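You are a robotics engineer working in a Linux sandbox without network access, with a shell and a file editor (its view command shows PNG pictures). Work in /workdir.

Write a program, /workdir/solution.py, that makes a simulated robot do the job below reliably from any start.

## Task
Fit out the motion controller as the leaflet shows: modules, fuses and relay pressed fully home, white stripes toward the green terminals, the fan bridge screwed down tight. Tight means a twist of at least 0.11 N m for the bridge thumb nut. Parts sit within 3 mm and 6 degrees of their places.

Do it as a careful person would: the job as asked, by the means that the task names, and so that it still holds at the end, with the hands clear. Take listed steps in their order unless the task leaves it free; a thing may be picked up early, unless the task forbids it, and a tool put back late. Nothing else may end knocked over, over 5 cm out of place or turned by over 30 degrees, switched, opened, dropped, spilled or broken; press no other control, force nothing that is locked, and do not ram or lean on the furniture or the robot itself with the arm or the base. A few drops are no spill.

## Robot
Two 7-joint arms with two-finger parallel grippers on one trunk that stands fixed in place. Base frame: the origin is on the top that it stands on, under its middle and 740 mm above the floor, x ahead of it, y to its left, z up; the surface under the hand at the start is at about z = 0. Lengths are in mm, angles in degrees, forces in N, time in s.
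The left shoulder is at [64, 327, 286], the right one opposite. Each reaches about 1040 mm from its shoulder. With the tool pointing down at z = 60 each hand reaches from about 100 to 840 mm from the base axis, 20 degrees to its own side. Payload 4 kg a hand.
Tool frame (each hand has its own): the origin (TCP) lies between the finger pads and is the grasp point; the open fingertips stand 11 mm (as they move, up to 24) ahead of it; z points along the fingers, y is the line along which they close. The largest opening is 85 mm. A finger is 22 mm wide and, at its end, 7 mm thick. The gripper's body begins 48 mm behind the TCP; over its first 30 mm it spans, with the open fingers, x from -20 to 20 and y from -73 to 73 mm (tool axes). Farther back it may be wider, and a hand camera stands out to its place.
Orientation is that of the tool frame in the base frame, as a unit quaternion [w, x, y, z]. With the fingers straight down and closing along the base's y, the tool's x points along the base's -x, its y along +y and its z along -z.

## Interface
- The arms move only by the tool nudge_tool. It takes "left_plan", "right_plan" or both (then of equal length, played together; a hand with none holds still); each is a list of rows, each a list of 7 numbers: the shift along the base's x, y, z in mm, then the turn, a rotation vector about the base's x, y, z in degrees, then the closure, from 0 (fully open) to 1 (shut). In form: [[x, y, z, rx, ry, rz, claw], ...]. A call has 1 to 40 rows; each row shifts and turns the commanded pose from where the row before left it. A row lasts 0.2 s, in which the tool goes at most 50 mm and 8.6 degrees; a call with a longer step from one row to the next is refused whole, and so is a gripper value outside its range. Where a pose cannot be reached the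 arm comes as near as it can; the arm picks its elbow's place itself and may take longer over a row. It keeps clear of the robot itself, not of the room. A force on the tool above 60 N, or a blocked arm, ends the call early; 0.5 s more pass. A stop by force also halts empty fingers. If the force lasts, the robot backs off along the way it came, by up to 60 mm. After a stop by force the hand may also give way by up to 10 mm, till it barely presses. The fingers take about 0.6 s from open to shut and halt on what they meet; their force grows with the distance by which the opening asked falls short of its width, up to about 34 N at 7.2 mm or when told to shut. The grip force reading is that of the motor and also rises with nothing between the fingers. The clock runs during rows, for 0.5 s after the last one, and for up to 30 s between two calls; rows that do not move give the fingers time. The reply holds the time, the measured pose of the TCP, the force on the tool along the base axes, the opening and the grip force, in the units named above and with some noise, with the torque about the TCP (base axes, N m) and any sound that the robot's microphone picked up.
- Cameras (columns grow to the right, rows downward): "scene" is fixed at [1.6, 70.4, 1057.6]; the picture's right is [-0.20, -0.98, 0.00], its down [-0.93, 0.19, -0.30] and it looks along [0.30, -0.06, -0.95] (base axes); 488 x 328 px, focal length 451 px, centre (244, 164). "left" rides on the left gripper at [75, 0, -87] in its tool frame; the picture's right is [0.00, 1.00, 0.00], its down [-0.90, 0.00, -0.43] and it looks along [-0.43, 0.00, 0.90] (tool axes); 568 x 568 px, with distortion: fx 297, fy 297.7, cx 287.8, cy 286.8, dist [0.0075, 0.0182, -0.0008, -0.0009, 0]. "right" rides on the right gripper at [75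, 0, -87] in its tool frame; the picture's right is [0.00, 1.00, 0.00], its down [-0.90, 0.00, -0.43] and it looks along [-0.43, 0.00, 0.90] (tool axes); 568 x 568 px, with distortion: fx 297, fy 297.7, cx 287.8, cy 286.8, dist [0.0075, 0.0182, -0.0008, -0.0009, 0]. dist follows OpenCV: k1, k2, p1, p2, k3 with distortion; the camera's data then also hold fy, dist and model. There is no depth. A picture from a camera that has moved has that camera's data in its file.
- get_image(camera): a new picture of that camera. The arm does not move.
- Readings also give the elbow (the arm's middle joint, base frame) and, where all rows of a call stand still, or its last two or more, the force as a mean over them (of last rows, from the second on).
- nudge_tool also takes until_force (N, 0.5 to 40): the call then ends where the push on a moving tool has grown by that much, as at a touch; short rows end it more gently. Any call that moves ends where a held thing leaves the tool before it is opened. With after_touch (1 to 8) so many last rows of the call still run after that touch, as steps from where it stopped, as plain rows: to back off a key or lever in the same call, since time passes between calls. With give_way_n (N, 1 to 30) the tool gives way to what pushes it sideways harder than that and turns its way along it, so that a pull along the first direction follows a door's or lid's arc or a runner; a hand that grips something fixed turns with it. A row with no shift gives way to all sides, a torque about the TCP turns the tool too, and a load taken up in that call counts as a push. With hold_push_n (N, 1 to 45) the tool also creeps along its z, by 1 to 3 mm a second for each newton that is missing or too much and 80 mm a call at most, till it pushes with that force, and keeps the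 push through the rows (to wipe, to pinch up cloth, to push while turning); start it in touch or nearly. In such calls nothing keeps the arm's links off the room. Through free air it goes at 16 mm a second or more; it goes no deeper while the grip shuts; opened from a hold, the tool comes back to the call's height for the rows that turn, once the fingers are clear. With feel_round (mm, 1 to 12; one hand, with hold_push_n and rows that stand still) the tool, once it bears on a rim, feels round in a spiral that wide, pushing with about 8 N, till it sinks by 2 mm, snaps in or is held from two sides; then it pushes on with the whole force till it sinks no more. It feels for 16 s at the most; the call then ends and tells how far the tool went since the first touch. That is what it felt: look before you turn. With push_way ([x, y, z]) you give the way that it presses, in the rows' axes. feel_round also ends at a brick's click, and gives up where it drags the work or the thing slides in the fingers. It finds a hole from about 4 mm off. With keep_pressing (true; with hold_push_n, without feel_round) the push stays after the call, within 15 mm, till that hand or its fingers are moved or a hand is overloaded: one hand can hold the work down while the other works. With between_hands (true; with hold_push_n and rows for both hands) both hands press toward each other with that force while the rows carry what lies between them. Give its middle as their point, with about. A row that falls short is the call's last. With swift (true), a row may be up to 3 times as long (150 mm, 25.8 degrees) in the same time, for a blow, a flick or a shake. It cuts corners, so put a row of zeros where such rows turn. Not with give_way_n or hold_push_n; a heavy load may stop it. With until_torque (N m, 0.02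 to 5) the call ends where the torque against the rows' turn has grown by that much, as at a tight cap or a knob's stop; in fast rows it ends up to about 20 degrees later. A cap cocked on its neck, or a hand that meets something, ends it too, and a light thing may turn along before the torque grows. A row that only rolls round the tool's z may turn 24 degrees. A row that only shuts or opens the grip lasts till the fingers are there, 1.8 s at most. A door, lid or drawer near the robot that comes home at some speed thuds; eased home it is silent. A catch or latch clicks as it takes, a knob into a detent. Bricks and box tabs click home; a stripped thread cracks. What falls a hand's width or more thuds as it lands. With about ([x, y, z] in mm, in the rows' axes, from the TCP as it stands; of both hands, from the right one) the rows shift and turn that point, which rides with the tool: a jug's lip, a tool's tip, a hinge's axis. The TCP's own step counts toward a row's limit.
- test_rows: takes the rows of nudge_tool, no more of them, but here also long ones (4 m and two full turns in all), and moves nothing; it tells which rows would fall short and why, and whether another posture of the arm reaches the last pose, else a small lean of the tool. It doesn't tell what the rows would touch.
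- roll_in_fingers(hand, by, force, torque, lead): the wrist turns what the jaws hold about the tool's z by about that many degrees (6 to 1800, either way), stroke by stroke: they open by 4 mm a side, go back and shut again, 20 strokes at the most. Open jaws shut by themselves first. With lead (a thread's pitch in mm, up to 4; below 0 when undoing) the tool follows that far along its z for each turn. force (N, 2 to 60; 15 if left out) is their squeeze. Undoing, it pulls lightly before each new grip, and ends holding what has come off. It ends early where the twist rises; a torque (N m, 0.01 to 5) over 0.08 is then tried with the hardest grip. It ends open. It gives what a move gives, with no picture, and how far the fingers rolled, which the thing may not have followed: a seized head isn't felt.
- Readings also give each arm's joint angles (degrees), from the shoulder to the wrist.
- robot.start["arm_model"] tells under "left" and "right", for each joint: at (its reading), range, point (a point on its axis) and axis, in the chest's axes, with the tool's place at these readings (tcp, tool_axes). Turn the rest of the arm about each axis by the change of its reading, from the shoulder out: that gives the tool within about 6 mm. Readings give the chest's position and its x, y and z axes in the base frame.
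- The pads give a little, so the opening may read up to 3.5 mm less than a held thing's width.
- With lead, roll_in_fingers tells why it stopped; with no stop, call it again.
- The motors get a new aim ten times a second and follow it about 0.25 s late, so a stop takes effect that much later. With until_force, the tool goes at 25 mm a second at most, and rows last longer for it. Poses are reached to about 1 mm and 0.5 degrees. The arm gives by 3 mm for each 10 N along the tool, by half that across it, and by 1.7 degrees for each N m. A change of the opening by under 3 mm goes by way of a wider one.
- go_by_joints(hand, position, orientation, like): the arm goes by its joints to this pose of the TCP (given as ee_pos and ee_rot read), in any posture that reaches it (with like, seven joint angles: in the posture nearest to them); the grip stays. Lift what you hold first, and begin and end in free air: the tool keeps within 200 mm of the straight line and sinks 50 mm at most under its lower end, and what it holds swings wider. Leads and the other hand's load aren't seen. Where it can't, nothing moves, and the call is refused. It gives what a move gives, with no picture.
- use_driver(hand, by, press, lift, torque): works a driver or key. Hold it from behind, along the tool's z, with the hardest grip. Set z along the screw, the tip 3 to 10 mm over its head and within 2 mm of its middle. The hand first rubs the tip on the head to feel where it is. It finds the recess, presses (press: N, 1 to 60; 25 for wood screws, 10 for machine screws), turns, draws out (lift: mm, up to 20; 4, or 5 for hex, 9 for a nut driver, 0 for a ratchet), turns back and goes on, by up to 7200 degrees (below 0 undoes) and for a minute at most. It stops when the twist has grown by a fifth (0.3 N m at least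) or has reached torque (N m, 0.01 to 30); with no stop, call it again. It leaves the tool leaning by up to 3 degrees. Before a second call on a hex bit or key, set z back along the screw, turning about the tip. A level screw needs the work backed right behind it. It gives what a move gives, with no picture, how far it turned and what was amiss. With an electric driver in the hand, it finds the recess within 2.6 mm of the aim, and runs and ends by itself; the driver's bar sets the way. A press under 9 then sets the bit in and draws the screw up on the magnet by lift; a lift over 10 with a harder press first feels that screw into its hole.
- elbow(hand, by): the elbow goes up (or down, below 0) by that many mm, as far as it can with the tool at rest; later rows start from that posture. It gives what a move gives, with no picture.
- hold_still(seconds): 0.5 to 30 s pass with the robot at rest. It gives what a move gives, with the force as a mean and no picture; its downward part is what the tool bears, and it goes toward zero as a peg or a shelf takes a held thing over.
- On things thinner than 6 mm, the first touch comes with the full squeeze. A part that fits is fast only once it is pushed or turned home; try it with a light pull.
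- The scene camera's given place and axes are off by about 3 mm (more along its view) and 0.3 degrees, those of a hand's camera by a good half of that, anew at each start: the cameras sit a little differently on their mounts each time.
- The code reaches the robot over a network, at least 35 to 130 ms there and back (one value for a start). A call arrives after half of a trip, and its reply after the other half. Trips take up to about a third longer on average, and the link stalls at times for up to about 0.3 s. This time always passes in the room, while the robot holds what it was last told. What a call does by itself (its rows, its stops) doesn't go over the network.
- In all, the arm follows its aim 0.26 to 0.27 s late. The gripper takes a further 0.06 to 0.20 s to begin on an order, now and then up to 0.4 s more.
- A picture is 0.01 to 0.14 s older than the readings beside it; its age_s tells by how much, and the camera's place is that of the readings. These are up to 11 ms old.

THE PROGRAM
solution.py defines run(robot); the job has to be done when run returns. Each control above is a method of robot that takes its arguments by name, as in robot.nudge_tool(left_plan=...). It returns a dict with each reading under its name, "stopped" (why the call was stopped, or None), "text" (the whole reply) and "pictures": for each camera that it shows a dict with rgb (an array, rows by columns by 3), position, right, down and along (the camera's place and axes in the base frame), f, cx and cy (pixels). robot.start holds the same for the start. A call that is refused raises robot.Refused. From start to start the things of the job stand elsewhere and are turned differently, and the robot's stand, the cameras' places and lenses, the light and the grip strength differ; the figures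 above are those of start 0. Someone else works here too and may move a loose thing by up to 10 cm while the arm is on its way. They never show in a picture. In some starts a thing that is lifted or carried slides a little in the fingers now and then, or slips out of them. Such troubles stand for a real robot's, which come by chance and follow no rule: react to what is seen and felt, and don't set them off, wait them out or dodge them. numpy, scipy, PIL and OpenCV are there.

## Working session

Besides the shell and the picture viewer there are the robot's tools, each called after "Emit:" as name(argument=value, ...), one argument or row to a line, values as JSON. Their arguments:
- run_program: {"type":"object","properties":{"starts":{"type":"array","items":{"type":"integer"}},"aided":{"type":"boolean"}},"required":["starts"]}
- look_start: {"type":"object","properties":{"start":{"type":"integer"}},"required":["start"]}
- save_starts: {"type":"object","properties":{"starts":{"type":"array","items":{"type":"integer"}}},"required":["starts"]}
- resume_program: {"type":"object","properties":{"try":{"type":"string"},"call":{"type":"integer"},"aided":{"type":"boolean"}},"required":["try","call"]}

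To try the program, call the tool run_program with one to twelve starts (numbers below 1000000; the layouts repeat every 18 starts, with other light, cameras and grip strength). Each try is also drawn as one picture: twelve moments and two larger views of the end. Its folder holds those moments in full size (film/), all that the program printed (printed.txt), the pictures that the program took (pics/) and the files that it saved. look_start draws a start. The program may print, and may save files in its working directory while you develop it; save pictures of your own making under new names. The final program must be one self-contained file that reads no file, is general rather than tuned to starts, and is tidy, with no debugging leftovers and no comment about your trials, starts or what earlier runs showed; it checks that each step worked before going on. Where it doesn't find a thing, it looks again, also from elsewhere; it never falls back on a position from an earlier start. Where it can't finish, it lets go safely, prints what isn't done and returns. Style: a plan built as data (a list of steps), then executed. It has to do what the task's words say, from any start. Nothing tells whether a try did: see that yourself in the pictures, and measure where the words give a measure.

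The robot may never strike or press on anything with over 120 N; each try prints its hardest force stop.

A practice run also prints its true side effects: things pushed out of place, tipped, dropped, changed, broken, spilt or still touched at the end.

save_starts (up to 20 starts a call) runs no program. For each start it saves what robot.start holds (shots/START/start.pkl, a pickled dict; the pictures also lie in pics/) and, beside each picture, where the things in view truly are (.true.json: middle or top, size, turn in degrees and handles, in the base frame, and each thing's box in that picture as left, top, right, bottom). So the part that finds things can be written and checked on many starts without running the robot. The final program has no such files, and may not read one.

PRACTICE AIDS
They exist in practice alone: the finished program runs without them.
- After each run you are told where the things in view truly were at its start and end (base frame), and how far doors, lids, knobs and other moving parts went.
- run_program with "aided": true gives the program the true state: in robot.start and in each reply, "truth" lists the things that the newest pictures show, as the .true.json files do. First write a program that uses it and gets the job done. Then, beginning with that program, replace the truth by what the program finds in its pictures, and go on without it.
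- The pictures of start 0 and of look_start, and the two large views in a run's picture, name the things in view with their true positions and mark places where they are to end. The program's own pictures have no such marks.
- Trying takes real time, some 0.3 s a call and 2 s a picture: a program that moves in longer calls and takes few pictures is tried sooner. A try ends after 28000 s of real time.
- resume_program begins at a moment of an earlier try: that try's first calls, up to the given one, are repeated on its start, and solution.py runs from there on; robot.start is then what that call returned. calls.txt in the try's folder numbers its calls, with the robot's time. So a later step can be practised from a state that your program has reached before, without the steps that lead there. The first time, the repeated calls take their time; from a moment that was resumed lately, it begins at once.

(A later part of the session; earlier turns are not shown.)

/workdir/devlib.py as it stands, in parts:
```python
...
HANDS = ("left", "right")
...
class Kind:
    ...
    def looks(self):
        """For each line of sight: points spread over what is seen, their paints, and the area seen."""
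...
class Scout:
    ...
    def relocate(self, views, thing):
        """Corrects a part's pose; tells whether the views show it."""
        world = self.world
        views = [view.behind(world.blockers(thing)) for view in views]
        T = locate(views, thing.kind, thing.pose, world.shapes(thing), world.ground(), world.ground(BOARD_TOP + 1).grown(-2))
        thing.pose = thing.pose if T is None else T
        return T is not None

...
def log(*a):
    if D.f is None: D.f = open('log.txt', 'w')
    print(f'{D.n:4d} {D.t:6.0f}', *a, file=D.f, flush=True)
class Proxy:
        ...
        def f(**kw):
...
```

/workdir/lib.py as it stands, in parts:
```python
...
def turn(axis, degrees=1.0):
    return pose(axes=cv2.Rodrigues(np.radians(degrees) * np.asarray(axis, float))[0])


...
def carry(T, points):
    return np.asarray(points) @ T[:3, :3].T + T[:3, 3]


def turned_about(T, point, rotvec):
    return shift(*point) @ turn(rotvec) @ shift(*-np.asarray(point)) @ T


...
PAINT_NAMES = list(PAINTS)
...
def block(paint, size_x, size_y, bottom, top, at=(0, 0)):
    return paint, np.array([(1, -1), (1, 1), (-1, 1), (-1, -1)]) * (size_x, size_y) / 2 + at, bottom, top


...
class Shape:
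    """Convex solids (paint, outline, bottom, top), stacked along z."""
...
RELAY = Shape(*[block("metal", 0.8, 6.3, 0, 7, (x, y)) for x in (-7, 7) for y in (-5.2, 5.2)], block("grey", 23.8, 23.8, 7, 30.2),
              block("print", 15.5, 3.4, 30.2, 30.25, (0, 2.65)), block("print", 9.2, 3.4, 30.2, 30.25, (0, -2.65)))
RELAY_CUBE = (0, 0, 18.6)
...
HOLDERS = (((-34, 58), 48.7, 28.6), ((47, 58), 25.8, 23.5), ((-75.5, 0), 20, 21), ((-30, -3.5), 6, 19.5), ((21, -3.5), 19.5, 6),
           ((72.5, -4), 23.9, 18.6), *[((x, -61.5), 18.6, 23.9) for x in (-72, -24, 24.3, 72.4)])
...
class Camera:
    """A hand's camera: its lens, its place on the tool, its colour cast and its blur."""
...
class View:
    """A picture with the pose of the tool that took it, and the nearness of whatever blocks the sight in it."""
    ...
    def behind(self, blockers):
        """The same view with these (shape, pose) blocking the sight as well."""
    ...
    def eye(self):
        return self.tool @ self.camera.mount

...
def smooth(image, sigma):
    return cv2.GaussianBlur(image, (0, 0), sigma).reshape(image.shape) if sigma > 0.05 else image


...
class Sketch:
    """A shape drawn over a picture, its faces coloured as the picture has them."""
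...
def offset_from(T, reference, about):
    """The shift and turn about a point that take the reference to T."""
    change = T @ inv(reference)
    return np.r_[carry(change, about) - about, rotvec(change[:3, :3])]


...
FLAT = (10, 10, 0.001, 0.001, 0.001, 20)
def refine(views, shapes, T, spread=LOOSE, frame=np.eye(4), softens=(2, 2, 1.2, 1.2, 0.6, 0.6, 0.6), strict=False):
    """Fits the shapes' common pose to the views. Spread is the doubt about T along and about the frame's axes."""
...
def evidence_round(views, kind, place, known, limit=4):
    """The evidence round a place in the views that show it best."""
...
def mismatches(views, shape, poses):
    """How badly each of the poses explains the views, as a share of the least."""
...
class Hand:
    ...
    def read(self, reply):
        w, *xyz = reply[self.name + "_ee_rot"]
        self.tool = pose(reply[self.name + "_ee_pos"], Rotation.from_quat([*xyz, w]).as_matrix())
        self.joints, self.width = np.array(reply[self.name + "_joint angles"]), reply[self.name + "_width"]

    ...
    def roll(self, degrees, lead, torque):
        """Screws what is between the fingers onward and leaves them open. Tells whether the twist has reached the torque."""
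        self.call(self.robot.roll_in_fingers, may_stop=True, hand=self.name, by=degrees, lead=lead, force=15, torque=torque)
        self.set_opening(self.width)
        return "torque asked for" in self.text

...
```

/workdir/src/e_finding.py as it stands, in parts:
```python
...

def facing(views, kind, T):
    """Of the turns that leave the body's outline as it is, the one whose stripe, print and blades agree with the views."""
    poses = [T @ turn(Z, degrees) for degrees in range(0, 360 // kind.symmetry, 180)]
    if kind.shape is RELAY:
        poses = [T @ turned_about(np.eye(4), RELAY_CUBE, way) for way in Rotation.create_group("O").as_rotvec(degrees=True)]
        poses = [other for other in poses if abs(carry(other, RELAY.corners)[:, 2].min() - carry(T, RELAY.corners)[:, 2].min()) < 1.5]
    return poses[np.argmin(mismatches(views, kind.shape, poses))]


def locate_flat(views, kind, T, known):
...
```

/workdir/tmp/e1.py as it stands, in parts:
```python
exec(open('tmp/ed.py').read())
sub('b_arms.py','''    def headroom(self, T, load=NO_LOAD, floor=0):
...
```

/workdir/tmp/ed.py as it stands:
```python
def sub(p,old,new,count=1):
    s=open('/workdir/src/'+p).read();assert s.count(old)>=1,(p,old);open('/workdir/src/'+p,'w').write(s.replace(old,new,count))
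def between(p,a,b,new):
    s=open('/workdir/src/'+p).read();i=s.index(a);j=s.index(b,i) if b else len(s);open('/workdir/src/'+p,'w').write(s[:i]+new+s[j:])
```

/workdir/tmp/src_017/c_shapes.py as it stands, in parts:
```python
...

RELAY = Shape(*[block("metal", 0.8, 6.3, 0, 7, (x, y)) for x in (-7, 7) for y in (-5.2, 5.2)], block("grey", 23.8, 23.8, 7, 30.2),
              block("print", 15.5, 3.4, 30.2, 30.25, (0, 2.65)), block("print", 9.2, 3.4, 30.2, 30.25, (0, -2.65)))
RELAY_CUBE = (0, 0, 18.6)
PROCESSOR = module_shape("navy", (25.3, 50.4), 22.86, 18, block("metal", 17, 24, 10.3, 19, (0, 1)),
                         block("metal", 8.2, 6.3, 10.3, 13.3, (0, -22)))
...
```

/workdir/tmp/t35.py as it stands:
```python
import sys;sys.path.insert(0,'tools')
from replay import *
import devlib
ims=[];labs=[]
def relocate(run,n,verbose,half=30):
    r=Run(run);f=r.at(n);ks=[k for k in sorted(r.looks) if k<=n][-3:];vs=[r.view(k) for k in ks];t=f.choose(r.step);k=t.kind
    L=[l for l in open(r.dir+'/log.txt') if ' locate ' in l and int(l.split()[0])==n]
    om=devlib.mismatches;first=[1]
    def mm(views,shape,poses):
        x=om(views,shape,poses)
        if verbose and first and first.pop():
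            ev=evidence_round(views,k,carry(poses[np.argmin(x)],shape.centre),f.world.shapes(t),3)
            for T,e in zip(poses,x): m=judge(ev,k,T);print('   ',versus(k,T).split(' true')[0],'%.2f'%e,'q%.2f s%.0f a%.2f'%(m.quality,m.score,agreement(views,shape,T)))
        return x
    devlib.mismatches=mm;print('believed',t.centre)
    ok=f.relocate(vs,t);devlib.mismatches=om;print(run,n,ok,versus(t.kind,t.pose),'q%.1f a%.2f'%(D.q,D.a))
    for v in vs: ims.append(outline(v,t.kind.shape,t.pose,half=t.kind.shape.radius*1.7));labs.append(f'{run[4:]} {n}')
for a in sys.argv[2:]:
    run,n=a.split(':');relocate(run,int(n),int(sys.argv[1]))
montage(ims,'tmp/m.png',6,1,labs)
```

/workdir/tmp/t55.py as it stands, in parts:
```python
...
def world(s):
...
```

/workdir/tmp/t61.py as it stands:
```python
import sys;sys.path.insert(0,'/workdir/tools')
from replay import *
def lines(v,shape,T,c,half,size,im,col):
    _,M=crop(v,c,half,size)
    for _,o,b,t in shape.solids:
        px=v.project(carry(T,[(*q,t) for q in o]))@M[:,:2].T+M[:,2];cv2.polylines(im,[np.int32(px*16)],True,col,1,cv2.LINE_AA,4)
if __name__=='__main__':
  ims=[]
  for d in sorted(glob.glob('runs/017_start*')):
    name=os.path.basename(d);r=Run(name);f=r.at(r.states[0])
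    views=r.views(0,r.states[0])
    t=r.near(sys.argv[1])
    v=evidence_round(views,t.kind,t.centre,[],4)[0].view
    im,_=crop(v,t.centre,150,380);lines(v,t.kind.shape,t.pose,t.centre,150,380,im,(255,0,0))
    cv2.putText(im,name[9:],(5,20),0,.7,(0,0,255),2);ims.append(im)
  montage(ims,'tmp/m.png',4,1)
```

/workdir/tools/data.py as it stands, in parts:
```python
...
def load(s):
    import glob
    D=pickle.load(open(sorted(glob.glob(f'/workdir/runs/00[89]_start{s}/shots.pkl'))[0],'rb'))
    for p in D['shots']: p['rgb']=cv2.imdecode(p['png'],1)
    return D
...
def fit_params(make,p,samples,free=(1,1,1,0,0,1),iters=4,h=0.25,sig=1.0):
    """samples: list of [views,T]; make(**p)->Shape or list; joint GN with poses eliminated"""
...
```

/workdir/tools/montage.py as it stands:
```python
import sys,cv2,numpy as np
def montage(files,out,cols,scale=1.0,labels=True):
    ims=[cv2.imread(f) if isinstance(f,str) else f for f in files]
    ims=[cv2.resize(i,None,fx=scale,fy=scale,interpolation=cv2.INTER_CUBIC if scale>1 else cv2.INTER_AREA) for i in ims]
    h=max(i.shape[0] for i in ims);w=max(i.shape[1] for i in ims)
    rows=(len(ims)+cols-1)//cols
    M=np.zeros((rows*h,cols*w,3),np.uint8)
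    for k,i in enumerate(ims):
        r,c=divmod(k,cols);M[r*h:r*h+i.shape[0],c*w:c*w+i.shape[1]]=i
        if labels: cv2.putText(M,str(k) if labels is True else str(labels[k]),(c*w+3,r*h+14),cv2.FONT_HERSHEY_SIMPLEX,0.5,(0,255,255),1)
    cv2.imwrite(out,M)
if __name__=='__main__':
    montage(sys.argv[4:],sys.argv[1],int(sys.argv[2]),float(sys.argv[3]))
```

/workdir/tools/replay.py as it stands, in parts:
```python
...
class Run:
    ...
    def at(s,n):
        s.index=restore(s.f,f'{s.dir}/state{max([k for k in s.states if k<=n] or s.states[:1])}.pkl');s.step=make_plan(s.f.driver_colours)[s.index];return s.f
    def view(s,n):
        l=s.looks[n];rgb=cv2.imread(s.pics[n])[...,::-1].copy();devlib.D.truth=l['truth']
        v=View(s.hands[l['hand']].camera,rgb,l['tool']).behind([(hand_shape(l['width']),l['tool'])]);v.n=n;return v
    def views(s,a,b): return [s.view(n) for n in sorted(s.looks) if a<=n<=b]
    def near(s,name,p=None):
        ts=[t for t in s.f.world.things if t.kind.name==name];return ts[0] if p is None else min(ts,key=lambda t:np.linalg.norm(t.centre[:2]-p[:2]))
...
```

```bash
cd /workdir && cat > tmp/t64.py <<'E'
import sys;sys.path.insert(0,'/workdir/tools');sys.path.insert(0,'/workdir/tmp')
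from replay import *
from t61 import lines
def plate(paint,sx,sy,b,t):
    o=block(paint,sx,sy,b,t)[1]
    return paint,np.concatenate([np.linspace(a,c,4,endpoint=False) for a,c in zip(o,np.roll(o,-1,0))]),b,t
def mk(sx=200,sy=190,h=8,x=0,y=0):
    p=plate('walnut',sx,sy,0,h);p=(p[0],p[1]+(x,y),p[2],p[3])
    return Shape(p, *[block("black", *size, h, 16.5, at) for at, *size in HOLDERS])
from data import fit_params
samples=[]
for s in (19,20,21,22,23,25,27,29,33,34,35):
    r=Run(f'017_start{s}');f=r.at(r.states[0]);views=r.views(0,r.states[0]);t=r.near('module tray')
    known=[(x.kind.shape,x.pose) for x in f.world.loose]
    vs=[e.view.behind(known) for e in evidence_round(views,t.kind,t.centre,[],4)]
    T=refine(vs,[mk()],t.pose,FLAT,softens=(2,1.5,1,.6,.6,.6))
    H=refine(vs,[Shape(block("black", *size, 8, 16.5, at)) for at, *size in HOLDERS],t.pose,FLAT,softens=(2,1.5,1,.6,.6,.6))
    print(s,offset_from(T,t.pose,t.centre)[[0,1,5]],offset_from(H,t.pose,t.centre)[[0,1,5]],flush=True)
    if len(samples)<6: samples.append([vs[:3],T])
fit_params(mk,dict(sx=200,sy=190,h=8,x=0,y=0),samples,free=(1,1,0,0,0,1),iters=4,h=.4,sig=3)
E
OMP_NUM_THREADS=1 timeout 550 python tmp/t64.py
```

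```text
19 [-0.12  0.01  0.14] [-0.9   0.21  0.1 ]
20 [ 0.38  0.   -0.07] [0.18 0.13 0.03]
21 [ 0.19 -0.01  0.04] [-0.6  -0.01  0.02]
22 [ 0.33 -0.06  0.02] [ 0.21 -0.21 -0.04]
23 [ 0.2  -0.17 -0.04] [-0.13 -0.29 -0.  ]
25 [ 0.53 -0.16 -0.11] [ 0.09 -0.27 -0.08]
27 [ 0.54 -0.1   0.12] [1.08 0.14 0.16]
29 [ 0.2  -0.09 -0.1 ] [-0.62 -0.41 -0.35]
33 [ 0.09 -0.09 -0.07] [-0.62 -0.3  -0.02]
34 [0.06 0.27 0.02] [-1.27  0.23  0.15]
35 [ 0.33  0.02 -0.01] [-0.69  0.18 -0.06]
{'sx': 200.54, 'sy': 191.7, 'h': 4.62, 'x': -0.38, 'y': 1.9} last 0.8
```

```bash
cd /workdir && OMP_NUM_THREADS=1 python tmp/t35.py 1 017_start20:535 017_start20:560 017_start20:507
```

```text
believed [420.05 291.    11.9 ]
    [420.35 290.99  10.86] T90 yaw120 | err [-0.65 -0.01 -1.14] 1.00 q1.02 s958 a0.69
    [423.24 293.31  15.15] T180 yaw115 | err [2.24 2.31 3.15] 1.08 q1.33 s1175 a0.60
    [423.27 293.37  14.77] T180 yaw115 | err [2.27 2.37 2.77] 1.08 q1.30 s1145 a0.60
    [422.86 293.62  15.52] T176 yaw115 | err [1.86 2.62 3.52] 1.10 q1.32 s1161 a0.54
    [423.53 292.53  15.15] T180 yaw-62 | err [2.53 1.53 3.15] 1.02 q1.33 s1148 a0.69
    [421.83 295.27  11.9 ] T90 yaw-148 | err [ 0.83  4.27 -0.1 ] 1.03 q1.24 s1148 a0.68
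    [422.72 292.87  15.15] T180 yaw16 | err [1.72 1.87 3.15] 1.29 q1.11 s974 a0.40
    [420.76 290.66  11.9 ] T90 yaw-62 | err [-0.24 -0.34 -0.1 ] 1.04 q1.21 s1138 a0.67
    [423.25 291.28  15.12] T0 yaw35 | err [2.25 0.28 3.12] 1.53 q1.02 s911 a0.32
    [422.06 293.75  15.12] T0 yaw111 | err [1.06 2.75 3.12] 1.68 q1.11 s1034 a0.25
    [422.04 293.82  15.12] T0 yaw-70 | err [1.04 2.82 3.12] 1.68 q1.03 s957 a0.25
    [420.39 290.94  11.9 ] T90 yaw120 | err [-0.61 -0.06 -0.1 ] 1.01 q1.07 s1009 a0.69
017_start20 535 True [425.39 289.28  11.68] T90 yaw-151 | err [ 4.39 -1.72 -0.32] true T90 yaw119.0 q1.0 a0.00
believed [425.39 289.28  11.68]
    [425.79 291.59  10.93] T90 yaw29 | err [ 3.79 -2.41 -1.07] 1.05 q0.99 s920 a0.75
    [423.   297.77  11.9 ] T90 yaw-131 | err [ 1.    3.77 -0.1 ] 1.05 q1.01 s944 a0.81
    [422.97 297.77  11.29] T90 yaw-167 | err [ 0.97  3.77 -0.71] 1.05 q1.02 s960 a0.79
    [424.14 297.44  10.95] T87 yaw169 | err [ 2.14  3.44 -1.05] 1.02 q0.97 s909 a0.78
    [422.72 298.33  11.9 ] T90 yaw25 | err [ 0.72  4.33 -0.1 ] 1.03 q0.84 s773 a0.83
    [424.24 295.03  15.15] T180 yaw-64 | err [2.24 1.03 3.15] 1.03 q1.17 s982 a0.82
    [421.27 293.75  11.9 ] T90 yaw-64 | err [-0.73 -0.25 -0.1 ] 1.01 q0.88 s816 a0.81
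    [422.72 298.27  11.9 ] T90 yaw-153 | err [ 0.72  4.27 -0.1 ] 1.03 q1.21 s1082 a0.83
    [421.43 293.6   11.9 ] T90 yaw117 | err [-0.57 -0.4  -0.1 ] 1.00 q1.13 s1018 a0.82
    [424.43 294.48  11.9 ] T90 yaw-72 | err [ 2.43  0.48 -0.1 ] 1.47 q0.63 s600 a0.54
    [424.44 294.48  11.9 ] T90 yaw108 | err [ 2.44  0.48 -0.1 ] 1.46 q0.81 s761 a0.54
    [425.88 291.62  11.9 ] T90 yaw-41 | err [ 3.88 -2.38 -0.1 ] 1.05 q1.04 s962 a0.78
017_start20 560 True [427.42 296.73  11.9 ] T90 yaw-52 | err [ 5.42  2.73 -0.1 ] true T90 yaw116.0 q0.9 a0.00
believed [481.23 117.49  17.19]
    [481.32 118.11  11.96] T90 yaw94 | err [ 6.32  0.11 -0.04] 1.05 q0.69 s658 a0.72
    [477.75 117.61  15.15] T180 yaw92 | err [ 2.75 -0.39  3.15] 1.06 q0.68 s614 a0.67
    [477.7  117.65  14.72] T180 yaw91 | err [ 2.7  -0.35  2.72] 1.07 q0.64 s572 a0.66
    [477.29 116.22  18.62] T167 yaw86 | err [ 2.29 -1.78  6.62] 1.52 q0.64 s557 a0.39
    [478.18 118.07  15.15] T180 yaw-84 | err [3.18 0.07 3.15] 1.00 q0.88 s760 a0.76
    [474.82 117.88  11.9 ] T90 yaw-80 | err [-0.18 -0.12 -0.1 ] 1.00 q0.67 s654 a0.65
    [477.83 119.08  11.9 ] T90 yaw123 | err [ 2.83  1.08 -0.1 ] 1.22 q0.91 s842 a0.51
    [475.46 116.5   11.9 ] T90 yaw97 | err [ 0.46 -1.5  -0.1 ] 1.06 q0.75 s716 a0.60
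    [480.89 118.3   11.9 ] T90 yaw97 | err [ 5.89  0.3  -0.1 ] 1.06 q0.74 s686 a0.67
    [476.87 116.78  15.12] T0 yaw88 | err [ 1.87 -1.22  3.12] 1.57 q0.55 s513 a0.43
    [476.86 116.79  15.12] T0 yaw-92 | err [ 1.86 -1.21  3.12] 1.58 q0.56 s514 a0.43
017_start20 507 True [474.52 117.63  11.7 ] T90 yaw96 | err [-0.48 -0.37 -0.3 ] true T90 yaw96.0 q0.7 a0.77
```

View /workdir/tmp/m.png

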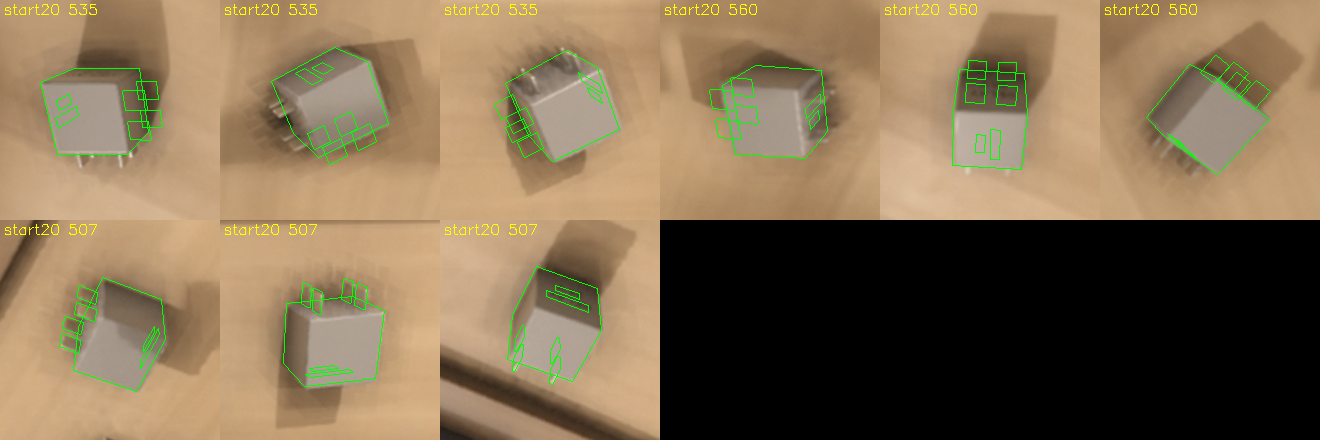

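```bash
cd /workdir && grep -H " locate relay" runs/01[4-8]_start*/log.txt | grep -v "true T[0-9] " | cut -c6-150; grep -H " locate relay" runs/01[4-8]_start*/log.txt | grep -c "true T[0-9] "
```

```text
014_start14/log.txt: 537   1588 locate relay q1.4 a0.00 [309.  -25.8  11.9] T90 yaw173 | err [-0.   0.2 -0.1] true T90 yaw-7.0 7s
014_start14/log.txt: 560   1642 locate relay q1.2 a0.00 [393.  293.7  11.9] T90 yaw-150 | err [ 0.  -0.3 -0.1] true T90 yaw-150.0 5s
017_start20/log.txt: 507    967 locate relay q0.7 a0.77 [474.5 117.6  11.7] T90 yaw96 | err [-0.5 -0.4 -0.3] true T90 yaw96.0 5s
017_start20/log.txt: 535   1018 locate relay q1.0 a0.00 [425.4 289.3  11.7] T90 yaw-151 | err [ 4.4 -1.7 -0.3] true T90 yaw119.0 6s
017_start20/log.txt: 560   1072 locate relay q0.9 a0.00 [427.4 296.7  11.9] T90 yaw-52 | err [ 5.4  2.7 -0.1] true T90 yaw116.0 5s
017_start20/log.txt: 592   1134 locate relay q1.6 a0.00 [418.9 292.1  15.2] T180 yaw-30 5s
017_start20/log.txt: 621   1190 locate relay q1.3 a0.00 [422.9 289.3  11.9] T90 yaw31 | err [ 4.9 -1.7 -0.1] true T90 yaw120.0 5s
017_start20/log.txt: 644   1235 locate relay q0.8 a0.83 [417.  291.8  11.9] T90 yaw-61 | err [-1.  -0.2 -0.1] true T90 yaw119.0 5s
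017_start21/log.txt: 698   1359 locate relay q1.6 a0.00 [397.3 -38.7  14.3] T61 yaw89 | err [ 0.3  0.3 -0.7] true T59 yaw86.0 7s
017_start21/log.txt: 917   1747 locate relay q1.6 a0.00 [397.2 -38.5  15.1] T62 yaw87 | err [0.2 0.5 0.1] true T60 yaw86.0 8s
017_start30/log.txt: 426    760 locate relay q1.4 a0.00 [202.2 141.2  11.9] T90 yaw-27 | err [ 0.2 -0.8 -0.1] true T90 yaw-165.0 4s
017_start30/log.txt: 455    817 locate relay q1.6 a0.00 [426.4 342.1  11.9] T90 yaw160 | err [-0.6  0.1 -0.1] true T90 yaw120.0 4s
017_start34/log.txt: 460    821 locate relay q1.0 a0.00 [150.4 405.   11.9] T90 yaw-119 | err [ 0.4 -0.  -0.1] true T90 yaw-7.0 4s
017_start34/log.txt: 487    874 locate relay q2.1 a0.00 [370.8 543.6  11.9] T90 yaw115 | err [-0.2  0.6 -0.1] true T90 yaw-180.0 4s
18
```

```bash
cd /workdir && cat > tmp/t65.py <<'E'
import sys;sys.path.insert(0,'tools')
from replay import *
import devlib,re
cases=[]
for d in sorted(glob.glob('runs/01[4-8]_start*')):
    for l in open(d+'/log.txt'):
        if ' locate relay' in l and 'NONE' not in l: cases.append((d[5:],int(l.split()[0])))
out=[]
for run,n in dict.fromkeys(cases):
    r=Run(run);f=r.at(n);ks=[k for k in sorted(r.looks) if k<=n][-3:];vs=[r.view(k) for k in ks];t=r.near('relay')
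    tr=[x for k in ks for x in r.looks[k]['truth'] or [] if x['name']=='relay']
    of=devlib.facing;got=[]
    def fa(views,kind,T): got.append((views,T));return of(views,kind,T)
    devlib.facing=fa;f.relocate(vs,t);devlib.facing=of
    if got:
        views,T=got[-1]
        out.append((run,n,[(v.rgb,v.tool,v.hidden,v.camera.mount,v.camera.gain,v.camera.blur,[h for h in HANDS if r.hands[h].camera is v.camera][0]) for v in views],T,tr[-1] if tr else None))
pickle.dump(out,open('tmp/relays.pkl','wb'));print(len(out))
E
OMP_NUM_THREADS=1 timeout 570 python tmp/t65.py
```

```text
Traceback (most recent call last):
  File "/workdir/tmp/t65.py", line 6, in <module>
    for l in open(d+'/log.txt'):
             ~~~~^^^^^^^^^^^^^^
FileNotFoundError: [Errno 2] No such file or directory: 'runs/015_start4/log.txt'
```

```bash
cd /workdir && sed -i "s#for d in sorted(glob.glob('runs/01\[4-8\]_start\*')):#for d in [p[:-8] for p in sorted(glob.glob('runs/01[4-8]_start*/log.txt'))]:#" tmp/t65.py && OMP_NUM_THREADS=1 timeout 570 python tmp/t65.py
cat > tmp/t66.py <<'E'
import sys;sys.path.insert(0,'tools')
from replay import *
CUBE=Shape(RELAY.solids[4]);METAL=PAINT_NAMES.index('metal')
def detail(views,T):
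    total=np.zeros(2)
    for view in views:
        s=Sketch(view,RELAY,T,0.01)
        if s.window:
            cube=Sketch(view,CUBE,T,0.8,s.window)
            plain=np.maximum(cube.cover.max(2),1-cube.inside)>0.95
            metal=s.cover[...,s.paints==METAL].sum(2)*s.free*plain
            grey=np.log(s.image.mean(2)+.05)
            fine=np.abs(smooth(grey,0.8)-smooth(grey,1.8))
            total+=np.sum(metal*fine),metal.sum()
    return total[0]/(total[1]+20)
starts={}
for run,n,vs,T,tr in pickle.load(open('tmp/relays.pkl','rb')):
    st=pickle.load(open(f'runs/{run}/start.pkl','rb'));views=[]
    for rgb,tool,hidden,mount,gain,blur,h in vs:
        c=Camera(st['pictures'][h]);c.mount,c.gain,c.blur=mount,gain,blur;v=View(c,rgb,tool);v.hidden=hidden;views.append(v)
    poses=[T@turned_about(np.eye(4),RELAY_CUBE,way) for way in Rotation.create_group("O").as_rotvec(degrees=True)]
    poses=[o for o in poses if abs(carry(o,RELAY.corners)[:,2].min()-carry(T,RELAY.corners)[:,2].min())<1.5]
    if len(poses)<5: continue
    m=mismatches(views,RELAY,poses);d=np.array([detail(views,P) for P in poses]);groups={}
    for P,a,b in zip(poses,m,d): groups.setdefault(tuple(np.round(P[:3,2],1)+0),[]).append((a,b,np.linalg.norm(carry(P,RELAY.centre)-tr['centre']) if tr else -1))
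    print(run,n,' | '.join(f"{'*' if g[0][2]<2.2 else ' '}m{min(x[0] for x in g):.2f} d{1000*max(x[1] for x in g):.0f}" for g in groups.values()))
E
OMP_NUM_THREADS=1 python tmp/t66.py
```

```text
31
014_start14 537  m1.06 d44 | *m1.00 d123 |  m1.04 d27 |  m1.05 d9 |  m1.06 d23
014_start14 560  m1.14 d14 | *m1.00 d87 |  m1.19 d22 |  m1.12 d9 |  m1.17 d4
017_start20 507  m1.07 d3 |  m1.04 d17 | *m1.00 d35 |  m1.08 d14 |  m1.12 d25
017_start20 535  m1.02 d4 |  m1.00 d24 | *m1.01 d52 |  m1.03 d10 |  m1.08 d27
017_start20 560  m1.00 d20 | *m1.03 d34 |  m1.10 d7 |  m1.09 d2 |  m1.07 d15
017_start20 592 *m1.00 d72 | *m1.11 d14 | *m1.13 d12 | *m1.13 d26 | *m1.10 d21
017_start20 621  m1.00 d25 |  m1.03 d14 | *m1.03 d55 |  m1.09 d25 |  m1.04 d4
017_start20 644  m1.01 d7 |  m1.00 d17 |  m1.05 d20 | *m1.00 d37 |  m1.03 d2
017_start21 698  m1.15 d29 | *m1.00 d76 |  m1.20 d40 |  m1.12 d10 |  m1.14 d22
017_start21 917  m1.15 d30 | *m1.00 d72 |  m1.28 d25 |  m1.18 d18 |  m1.17 d20
017_start30 426  m1.03 d10 | *m1.00 d64 |  m1.01 d23 |  m1.06 d3 |  m1.04 d7
017_start30 455  m1.08 d17 | *m1.00 d70 |  m1.08 d17 |  m1.14 d3 |  m1.04 d21
017_start34 460  m1.12 d14 | *m1.00 d91 |  m1.25 d12 |  m1.16 d21 |  m1.18 d34
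017_start34 487  m1.14 d15 | *m1.00 d91 |  m1.13 d13 |  m1.18 d3 |  m1.16 d16
```

```bash
cd /workdir && cat > tmp/e2.py <<'E'
exec(open('tmp/ed.py').read())
sub('e_finding.py','''def facing(views, kind, T):''','''def glitter(views, T):
    """The mean fine contrast in the views where a relay's blades would be, leaving out the edges of its case."""
    total = np.zeros(2)
    for sketch in (Sketch(view, RELAY, T, 0) for view in views):
        case = sketch.window and Sketch(sketch.view, RELAY_CASE, T, 0.8, sketch.window)
        if case and case.window:
            plain = np.maximum(case.cover.max(2), 1 - case.inside) > 0.95
            blades = sketch.cover[..., sketch.paints == PAINT_NAMES.index("metal")].sum(2) * sketch.free * plain
            grey = np.log(sketch.image.mean(2) + 0.05)
            total += np.sum(blades * np.abs(smooth(grey, 0.8) - smooth(grey, 1.8))), blades.sum()
    return total[0] / (total[1] + 20)


def facing(views, kind, T):''')
sub('e_finding.py','''RELAY_CUBE, way) for way''','''RELAY_CASE.centre, way) for way''')
sub('e_finding.py','''.min()) < 1.5]
    return poses''','''.min()) < 1.5]
        T = poses[np.argmin(mismatches(views, RELAY, poses) - [4 * glitter(views, other) for other in poses])]
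        poses = [T @ turn(Z, degrees) for degrees in range(0, 360, 90)]
    return poses''')
sub('c_shapes.py','''RELAY = Shape(*[block("metal", 0.8, 6.3, 0, 7, (x, y)) for x in (-7, 7) for y in (-5.2, 5.2)], block("grey", 23.8, 23.8, 7, 30.2),''','''RELAY_CASE = Shape(block("grey", 23.8, 23.8, 7, 30.2))
RELAY = Shape(*[block("metal", 0.8, 6.3, 0, 7, (x, y)) for x in (-7, 7) for y in (-5.2, 5.2)], *RELAY_CASE.solids,''')
sub('c_shapes.py','''RELAY_CUBE = (0, 0, 18.6)
''','')
E
python tmp/e2.py; tools/dev.sh; OMP_NUM_THREADS=1 python tmp/t35.py 0 017_start20:535 017_start20:560 017_start20:621 017_start20:592 | grep -v believed; awk '$1>=745 && $1<=800' runs/017_start29/log.txt | cut -c1-200 | grep -v "glide\|swing"
```

```text
017_start20 535 True [420.62 290.64  11.7 ] T90 yaw-60 | err [-0.38 -0.36 -0.3 ] true T90 yaw119.0 q1.2 a0.00
017_start20 560 True [421.39 293.62  11.9 ] T90 yaw-64 | err [-0.61 -0.38 -0.1 ] true T90 yaw116.0 q0.9 a0.82
017_start20 621 True [418.3  290.67  11.9 ] T90 yaw121 | err [ 0.3  -0.33 -0.1 ] true T90 yaw120.0 q1.1 a0.00
017_start20 592 True [418.9  292.07  15.15] T180 yaw-30 q1.6 a0.00
 745   1302    . nudge r {'until_force': 5} [319.6 -21.2  77.7] F [ 0.6  1.9 -0.6] w 40.0 ['stopped in row 3 (right hand): the force on the tool changed by as muc'] 
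 745   1302 release [-4.9  6.6  8. ]
 746   1304    . nudge r  [319.6 -21.1  77.7] F [ 0.4 -0.1  1.1] w 48.7  
 747   1305    . nudge r  [320.3 -21.2 143.6] F [ 0.8 -1.   0.1] w 48.7  
 747   1305 FAIL in advance : it did not slide down
 747   1305 ===== fan bridge (both studs) 251 MB real 3336 cpu 308
 748   1307    . nudge r  [320.4 -21.1 143.4] F [-1.   0.1  0.5] w 84.9  
 750   1310    . nudge r  [359.5 -91.4 162.3] F [-0.5  0.8  0.7] w 84.9  
 751   1311    . go_by r  [358.6 -90.8 160.7] F [0.  0.7 0.4] w 84.9  1s
 754   1315    . nudge r  [272.5 104.5 168.8] F [-1.  -0.2  0.2] w 84.9  
 755   1316    . go_by r  [272.9 105.6 169.6] F [0.  1.2 0.1] w 84.9  1s
 758   1320    . nudge r  [192.3 -66.4 170.5] F [-0.1 -0.8 -0.5] w 84.9  
 759   1321    . go_by r  [192.5 -66.6 169.2] F [ 0.2  0.3 -0.2] w 84.9  1s
 760   1321 locate fan bridge q1.1 a0.00 [319.1 -21.1  53. ] T0 yaw-96 | err [ 0.1 -0.1 -1. ] true T0 yaw-96.0 9s
 760   1321 leg right last c8+0 tilts 0,0 w36-43 o48.6 grasp [-0.  -0.  28.1] 0s
 762   1334    . nudge r  [319.2 -23.2 163.4] F [-1.6 -1.  -0.1] w 84.9  
 763   1335    . go_by r  [318.6 -21.5 163.4] F [-0.3 -0.1  0.6] w 84.9  1s
 764   1335 seen fan bridge [ 0.3  0.2 -0.   0.  -0.  -0.1] q1.1 a0.00
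 765   1337    . nudge r  [318.7 -21.5 163.5] F [-0.2 -0.2  0.2] w 48.8  
 766   1338    . nudge r  [320.5 -21.3 108.8] F [-0.1  0.3  0.7] w 48.8  
 767   1340    . nudge r {'until_force': 4} [319.6 -21.2  73.4] F [0.8 0.  0.1] w 48.8  
 768   1342    . nudge r  [319.8 -21.1  73.5] F [-1.   0.2  0.2] w 40.0  
 769   1343    . nudge r {'until_force': 5} [319.7 -20.4  83.1] F [-0.8 -1.  -1. ] w 40.0  
 770   1345    . nudge r  [319.3 -20.6 113.4] F [ 0.6 -0.1 -0.1] w 40.0  
 772   1346    . nudge r  [324.1 -16.6 108.8] F [ 0.6 -0.5 -0.4] w 40.0  
 773   1348    . nudge r {'until_force': 5} [323.9 -17.1  96.8] F [ 0.3 -0.2 -0.5] w 40.0  
 774   1348 in hand [-0.4  0.1 -0.3 -0.1  0.6  0.1] [323.8 -17.   76.6] T1 yaw-95 | err [-0.2 -0.  -0.4] true T0 yaw-95.0
 774   1348 seen controller [-0.5 -0.7  0.   0.  -0.   0. ] q1.5 a0.00
 775   1351    . nudge r  [323.9 -18.   89.4] F [ 0.3 -0.1 -0.2] w 40.0  
 776   1352    . nudge r {'until_force': 4} [323.5 -17.7  85.4] F [0.5 0.  0.3] w 40.0 ['stopped in row 4 (right hand): the force on the tool changed by as muc'] 
 776   1352 lowered [-0.3  0.  16.1]
 777   1359    . nudge r {'hold_push_n': 9, 'feel_round': 3} [321.8 -18.   77.3] F [ 0.6 -0.3  0.3] w 40.0 ['the right tool went since the first touch: [-2.0, -0.8, -8.0]', 'stopped in row 7 (right ha
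 778   1360    . nudge r {'until_force': 4} [321.7 -18.   77.3] F [-0.8  0.7  0.8] w 40.0 ['stopped in row 2 (right hand): the force on the tool changed by as muc'] 
 778   1360 lowered [ 2.6 -1.8  8.1]
 779   1369    . nudge r {'hold_push_n': 9, 'feel_round': 3} [319.6 -19.7  69.2] F [-0.2  0.4  0.8] w 40.0 ['the right tool went since the first touch: [-2.1, -2.0, -8.2]', 'stopped in row 7 (right ha
 780   1370    . nudge r {'until_force': 4} [319.6 -19.6  69.2] F [-0.1 -0.2  2.9] w 40.0  
 780   1370 lowered [ 2.  -3.9 -0.1]
 780   1370 release [ 2.8 -4.3 -0.5]
 781   1371    . nudge r  [318.7 -19.6  67.4] F [-0.3  0.2 -0.2] w 48.9  
 782   1372    . nudge r  [319.5 -19.7 132.4] F [ 0.7  0.  -0.1] w 48.9  
 783   1374    . nudge r  [319.5 -19.7 132.4] F [ 0.6 -0.1  0.5] w 84.8  
 784   1374 seen controller [-0.6 -0.3  0.   0.   0.  -0.1] q1.5 a0.00
 784   1374 FAIL in advance : the board is not where it was
 786   1381    . nudge r  [ 298.6 -559.4  319.3] F [-0.7  0.1  0.2] w 84.8  
 787   1382    . go_by r  [ 299.7 -559.7  320.1] F [0.9 0.  0.2] w 84.8  1s
 789   1386    . nudge l  [396.8 422.8 240.3] F [-0.1  0.6 -0.4] w 85.2  
 790   1386    . go_by l  [396.8 422.9 240.4] F [ 0.6 -0.7 -0.1] w 85.2  1s
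 793   1389    . nudge l  [358.1 223.8 239.5] F [ 0.  -0.1 -0.2] w 85.2  
 794   1390    . go_by l  [358.5 225.  239.5] F [0.  0.6 0.8] w 85.2  1s
 797   1393    . nudge l  [374.9  22.3 239.5] F [0.4 0.8 0.4] w 85.2  
 798   1394    . go_by l  [376.6  23.2 240.6] F [-0.9 -0.7 -0.1] w 85.2  1s
```

```bash
cd /workdir && awk '$1>=715 && $1<=746' runs/017_start29/log.txt | cut -c1-220 | grep -v "glide\|swing"; for s in 19 20 22 23 25 27 34 35; do echo == $s; awk '/===== fan bridge/{f=1} /===== thumb/{f=0} f' runs/017_start$s/log.txt | grep "lowered\|release\|FAIL\|seen controller\|in hand" | cut -c1-170; done
```

```text
 716   1192    . nudge l  [ 308.2 -172.5  108.5] F [ 0.2 -0.2 -0.7] w 85.2  
 717   1193    . go_by l  [ 308.  -172.4  107.4] F [-0.6  0.4  0.5] w 85.2  1s
 718   1193 locate fan bridge q1.9 a0.00 [ 308.  -352.3   13. ] T4 yaw64 | err [-0.  -0.3  0. ] true T3 yaw-116.0 6s
 718   1193 leg right last c38+12 tilts 4,0 w36-43 o48.6 grasp [-0.  -0.  28.1] 0s
 720   1207    . nudge l  [298.8 560.2 319.9] F [-0.6  0.5 -0.1] w 85.2  
 721   1208    . go_by l  [300.2 559.6 320.3] F [-1.7  0.4  0.3] w 85.2  1s
 723   1212    . nudge r  [ 307.9 -357.8  123.8] F [0.1 0.8 0.3] w 85.3  
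 724   1213    . go_by r  [ 306.6 -358.   123.8] F [-1.1  0.7 -0.4] w 85.3  1s
 725   1213 seen fan bridge [ 0.1 -0.  -0.   0.  -0.  -0.1] q1.8 a0.00
 726   1215    . nudge r  [ 306.6 -357.9  123.5] F [ 0.2 -0.2  0.1] w 49.4  
 727   1216    . nudge r  [ 307.  -354.9   67.9] F [0.1 0.4 0. ] w 49.4  
 728   1218    . nudge r {'until_force': 4} [ 308.3 -353.9   33.3] F [-0.9  0.2 -0.7] w 49.4  
 729   1220    . nudge r  [ 308.3 -353.9   33.2] F [-0.6  0.4 -0.3] w 40.2  
 730   1222    . nudge r {'until_force': 5} [ 308.5 -355.1   42.9] F [ 0.4 -0.8 -0.5] w 40.2  
 731   1223    . nudge r  [ 309.2 -355.9   73.6] F [ 0.  -0.4 -1.6] w 40.2  
 733   1226    . nudge r  [323.3 -14.8 108.8] F [-0.7  0.6 -0.7] w 40.2  
 734   1228    . nudge r {'until_force': 5} [324.2 -15.8  97.2] F [-0.2 -1.2 -0.6] w 40.2  
 735   1228 in hand [-0.5  0.  -0.  -0.1  1.5 -0.1] [323.9 -15.8  77. ] T1 yaw85 | err [-0.1  0.2 -0. ] true T1 yaw-95.0
 735   1228 seen controller [-0.8 -0.4  0.  -0.  -0.   0.1] q2.0 a0.00
 736   1230    . nudge r  [324.9 -16.2  89. ] F [-0.2  0.6 -0.7] w 40.2  
 737   1232    . nudge r {'until_force': 4} [325.5 -16.4  77.6] F [-0.5  0.2  0.4] w 40.2 ['stopped in row 7 (right hand): the force on the tool changed by as muc'] 
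 737   1232 lowered [ 0.7 -0.5  8.3]
 738   1247    . nudge r {'hold_push_n': 9, 'feel_round': 3} [325.5 -17.8  73.4] F [ 0.6  0.3 -0.5] w 40.2 ['the right tool went since the first touch: [0.1, -1.5, -2.8]', 'stopped in row 7 (right hand): it sank and bear
 739   1248    . nudge r {'until_force': 4} [325.5 -17.8  73.4] F [-0.8  0.3  0.5] w 40.2 ['stopped in row 2 (right hand): the force on the tool changed by as muc'] 
 739   1248 lowered [-0.3 -0.4  4.1]
 740   1265    . nudge r {'hold_push_n': 9, 'feel_round': 3} [324.9 -18.8  72.8] F [-0.3 -3.   7.3] w 40.5 ['the right tool went since the first touch: [-0.8, -1.5, -0.6]'] 
 741   1266    . nudge r {'until_force': 4} [324.7 -18.8  72.8] F [0.3 0.4 1.4] w 40.5 ['stopped in row 2 (right hand): the force on the tool changed by as muc'] 
 741   1266 lowered [-1.7  0.9  3.5]
 742   1283    . nudge r {'hold_push_n': 9, 'feel_round': 3} [323.5 -20.5  72.3] F [-4.4  1.9  7.7] w 40.0 ['the right tool went since the first touch: [-1.2, -1.5, -0.5]'] 
 743   1284    . nudge r {'until_force': 4} [323.8 -20.8  72.4] F [-2.6  0.9  1. ] w 40.0 ['stopped in row 2 (right hand): the force on the tool changed by as muc'] 
 743   1284 lowered [-3.8  2.   3.1]
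 744   1301    . nudge r {'hold_push_n': 9, 'feel_round': 3} [319.9 -20.7  72. ] F [0.4 3.8 7.2] w 40.0 ['the right tool went since the first touch: [-4.0, 0.0, -0.3]'] 
 745   1302    . nudge r {'until_force': 5} [319.6 -21.2  77.7] F [ 0.6  1.9 -0.6] w 40.0 ['stopped in row 3 (right hand): the force on the tool changed by as muc'] 
 745   1302 release [-4.9  6.6  8. ]
 746   1304    . nudge r  [319.6 -21.1  77.7] F [ 0.4 -0.1  1.1] w 48.7  
== 19
 855   1564 in hand [ 0.3 -0.  -0.1  0.1 -0.5  0.1] [ 401.6 -163.5   76.5] T1 yaw70 | err [-0.4 -0.5 -0.5] true T1 yaw70.0
 855   1564 seen controller [-1.   0.2 -0.   0.   0.   0. ] q2.0 a0.00
 857   1569 lowered [ 0.2 -0.4  0.1]
 857   1569 release [-0.1  0.4 -0.4]
 861   1574 seen controller [-0.  -0.1 -0.   0.   0.   0. ] q1.9 a0.00
== 20
 862   1609 in hand [ 0.5  0.  -0.4  0.   1.1 -0.1] [ 366.5 -149.6   76.9] T1 yaw90 | err [-0.5  0.4 -0.1] true T1 yaw90.0
 862   1609 seen controller [-0.6  0.   0.  -0.  -0.   0.1] q2.1 a0.00
 868   1621 release [-316.   -21.3  -32.4]
 870   1624 FAIL in advance : the board is not where it was
 988   1862 in hand [-0.3  0.  -0.5 -0.2  1.  -0.1] [ 366.2 -150.5   77.2] T1 yaw90 | err [ 0.2 -0.5  0.2] true T1 yaw90.0
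 988   1862 seen controller [-0.3 -0.2  0.  -0.  -0.   0. ] q2.0 a0.00
 990   1867 lowered [-0.5 -0.7  4.2]
 992   1878 lowered [ 0.6 -1.4 -0.4]
 992   1878 release [ 0.4 -1.1 -0.1]
 996   1883 seen controller [ 1.1  0.3 -0.  -0.   0.  -0.4] q1.8 a0.00
== 22
 587   1037 in hand [ 0.1  0.1 -0.2 -0.3  1.6 -0.1] [ 364.5 -249.1   76.9] T2 yaw-91 | err [-0.5 -0.1 -0.1] true T1 yaw89.0
 587   1037 seen controller [-0.5  0.2  0.  -0.  -0.   0.1] q2.0 a0.00
 593   1050 release [307.4  58.1 -29.8]
 595   1052 FAIL in advance : the board is not where it was
 712   1280 in hand [ 0.1 -0.  -0.4  0.1 -0.2  0. ] [ 364.5 -249.6   77.4] T0 yaw-91 | err [ 0.5 -0.6  0.4] true T0 yaw-90.0
 712   1280 seen controller [-0.2 -0.2  0.  -0.  -0.  -0.1] q2.1 a0.00
 714   1285 lowered [-0.3 -0.6  4.8]
 716   1294 lowered [-0.1  1.   0.1]
 716   1294 release [0.1 0.7 0.1]
 720   1298 seen controller [ 0.2  0.1  0.  -0.   0.   0. ] q1.7 a0.00
== 23
 573   1006 FAIL in advance : it is not to be seen
 691   1254 release [-0.1  0.5 -1.1]
 718   1294 FAIL in glide : it slipped out of the fingers
 718   1294 release [-76.3   0.6  34.7]
 720   1298 FAIL in advance : it slipped out of the fingers
 774   1384 in hand [ 0.8  0.1 -1.6  0.1  0.2  0.1] [318.1  -1.4  78.5] T0 yaw91 | err [ 0.1 -0.4 -0.5] true T0 yaw-89.0
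 774   1384 seen controller [-0.3 -0.2 -0.  -0.   0.   0.1] q1.9 a0.00
 776   1390 lowered [-0.1 -0.7  0.2]
 776   1390 release [-0.1 -0.3 -1. ]
 780   1394 seen controller [ 0.3  0.1  0.  -0.   0.  -0.1] q1.9 a0.00
== 25
 672   1198 release [-1.6  1.   0.2]
 701   1247 in hand [-0.2  0.3 -0.5 -0.   0.7 -0.1] [315.9   0.5  77.1] T1 yaw-90 | err [-0.1  0.5  0.1] true T0 yaw-90.0
 701   1247 seen controller [-0.3  0.1  0.  -0.   0.  -0.1] q1.6 a0.00
 703   1252 lowered [0.1 0.  0.6]
 703   1252 release [ 0.5  0.  -0. ]
 707   1257 seen controller [ 0.3 -0.3  0.  -0.   0.  -0. ] q2.0 a0.00
 707   1257 FAIL in advance : the board is not where it was
 818   1497 lowered [ 0.4 -0.5  0.3]
 818   1497 release [0.3 0.  0. ]
 822   1502 seen controller [-0.2  0.3  0.   0.   0.   0.1] q1.9 a0.00
== 27
 643   1144 in hand [-0.3 -0.  -0.3  0.1  0.5  0.2] [ 371.3 -212.7   77.6] T1 yaw-180 | err [ 0.3  0.3 -0.4] true T0 yaw-180.0
 643   1144 seen controller [-0.5 -0.4  0.   0.  -0.  -0.1] q1.8 a0.00
 645   1149 lowered [-0.4  0.4  3.7]
 647   1167 lowered [ 3.3 -0.2 -0.4]
 647   1167 release [ 3.8  0.  -1.1]
 651   1171 seen controller [-1.8 -0.1  0.  -0.   0.  -0.5] q1.6 a0.00
== 34
1343   2456 in hand [-0.1 -0.1 -0.  -0.2  0.2 -0.1] [244.6  70.9  77.2] T1 yaw-148 | err [-0.4 -0.1 -0.8] true T0 yaw32.0
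1343   2456 seen controller [-0.2 -0.2 -0.   0.   0.   0.1] q2.0 a0.00
1345   2460 lowered [-0.2 -0.8  4. ]
1347   2478 lowered [ 0.8 -3.6 -0.9]
1347   2478 release [ 1.1 -3.4 -0.9]
1351   2483 seen controller None q0.7 a0.13
1351   2483 FAIL in advance : the board is not where it was
1438   2670 FAIL in advance : the arm found no way there
1457   2714 FAIL in glide : stopped in row 32 (right hand): the arm was blocked (hand on the other arm); the commanded pose is now the measured one
1457   2714 FAIL in advance : stopped in row 32 (right hand): the arm was blocked (hand on the other arm); the commanded pose is now the measured one
1489   2789 FAIL in advance : the arm found no way there
1596   3029 lowered [ 0.6  2.1 -0.4]
1596   3029 release [ 0.5  2.1 -0.5]
1600   3033 seen controller [ 0.6 -2.   0.   0.   0.   0. ] q1.8 a0.00
== 35
1004   1757 in hand [-0.3  0.3 -0.3 -0.   0.6  0.1] [367.4 -46.7  77.9] T1 yaw-89 | err [-0.6 -0.7 -1.1] true T1 yaw-89.0
1004   1757 seen controller [-0.1 -0.4 -0.  -0.   0.  -0. ] q2.1 a0.00
1006   1762 lowered [0.3 0.1 4. ]
1008   1781 lowered [ 2.   0.6 -0.7]
1008   1781 release [ 2.2  1.  -1.2]
1012   1785 seen controller [ 0.7 -1.2 -0.  -0.   0.  -0.7] q1.8 a0.00
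```

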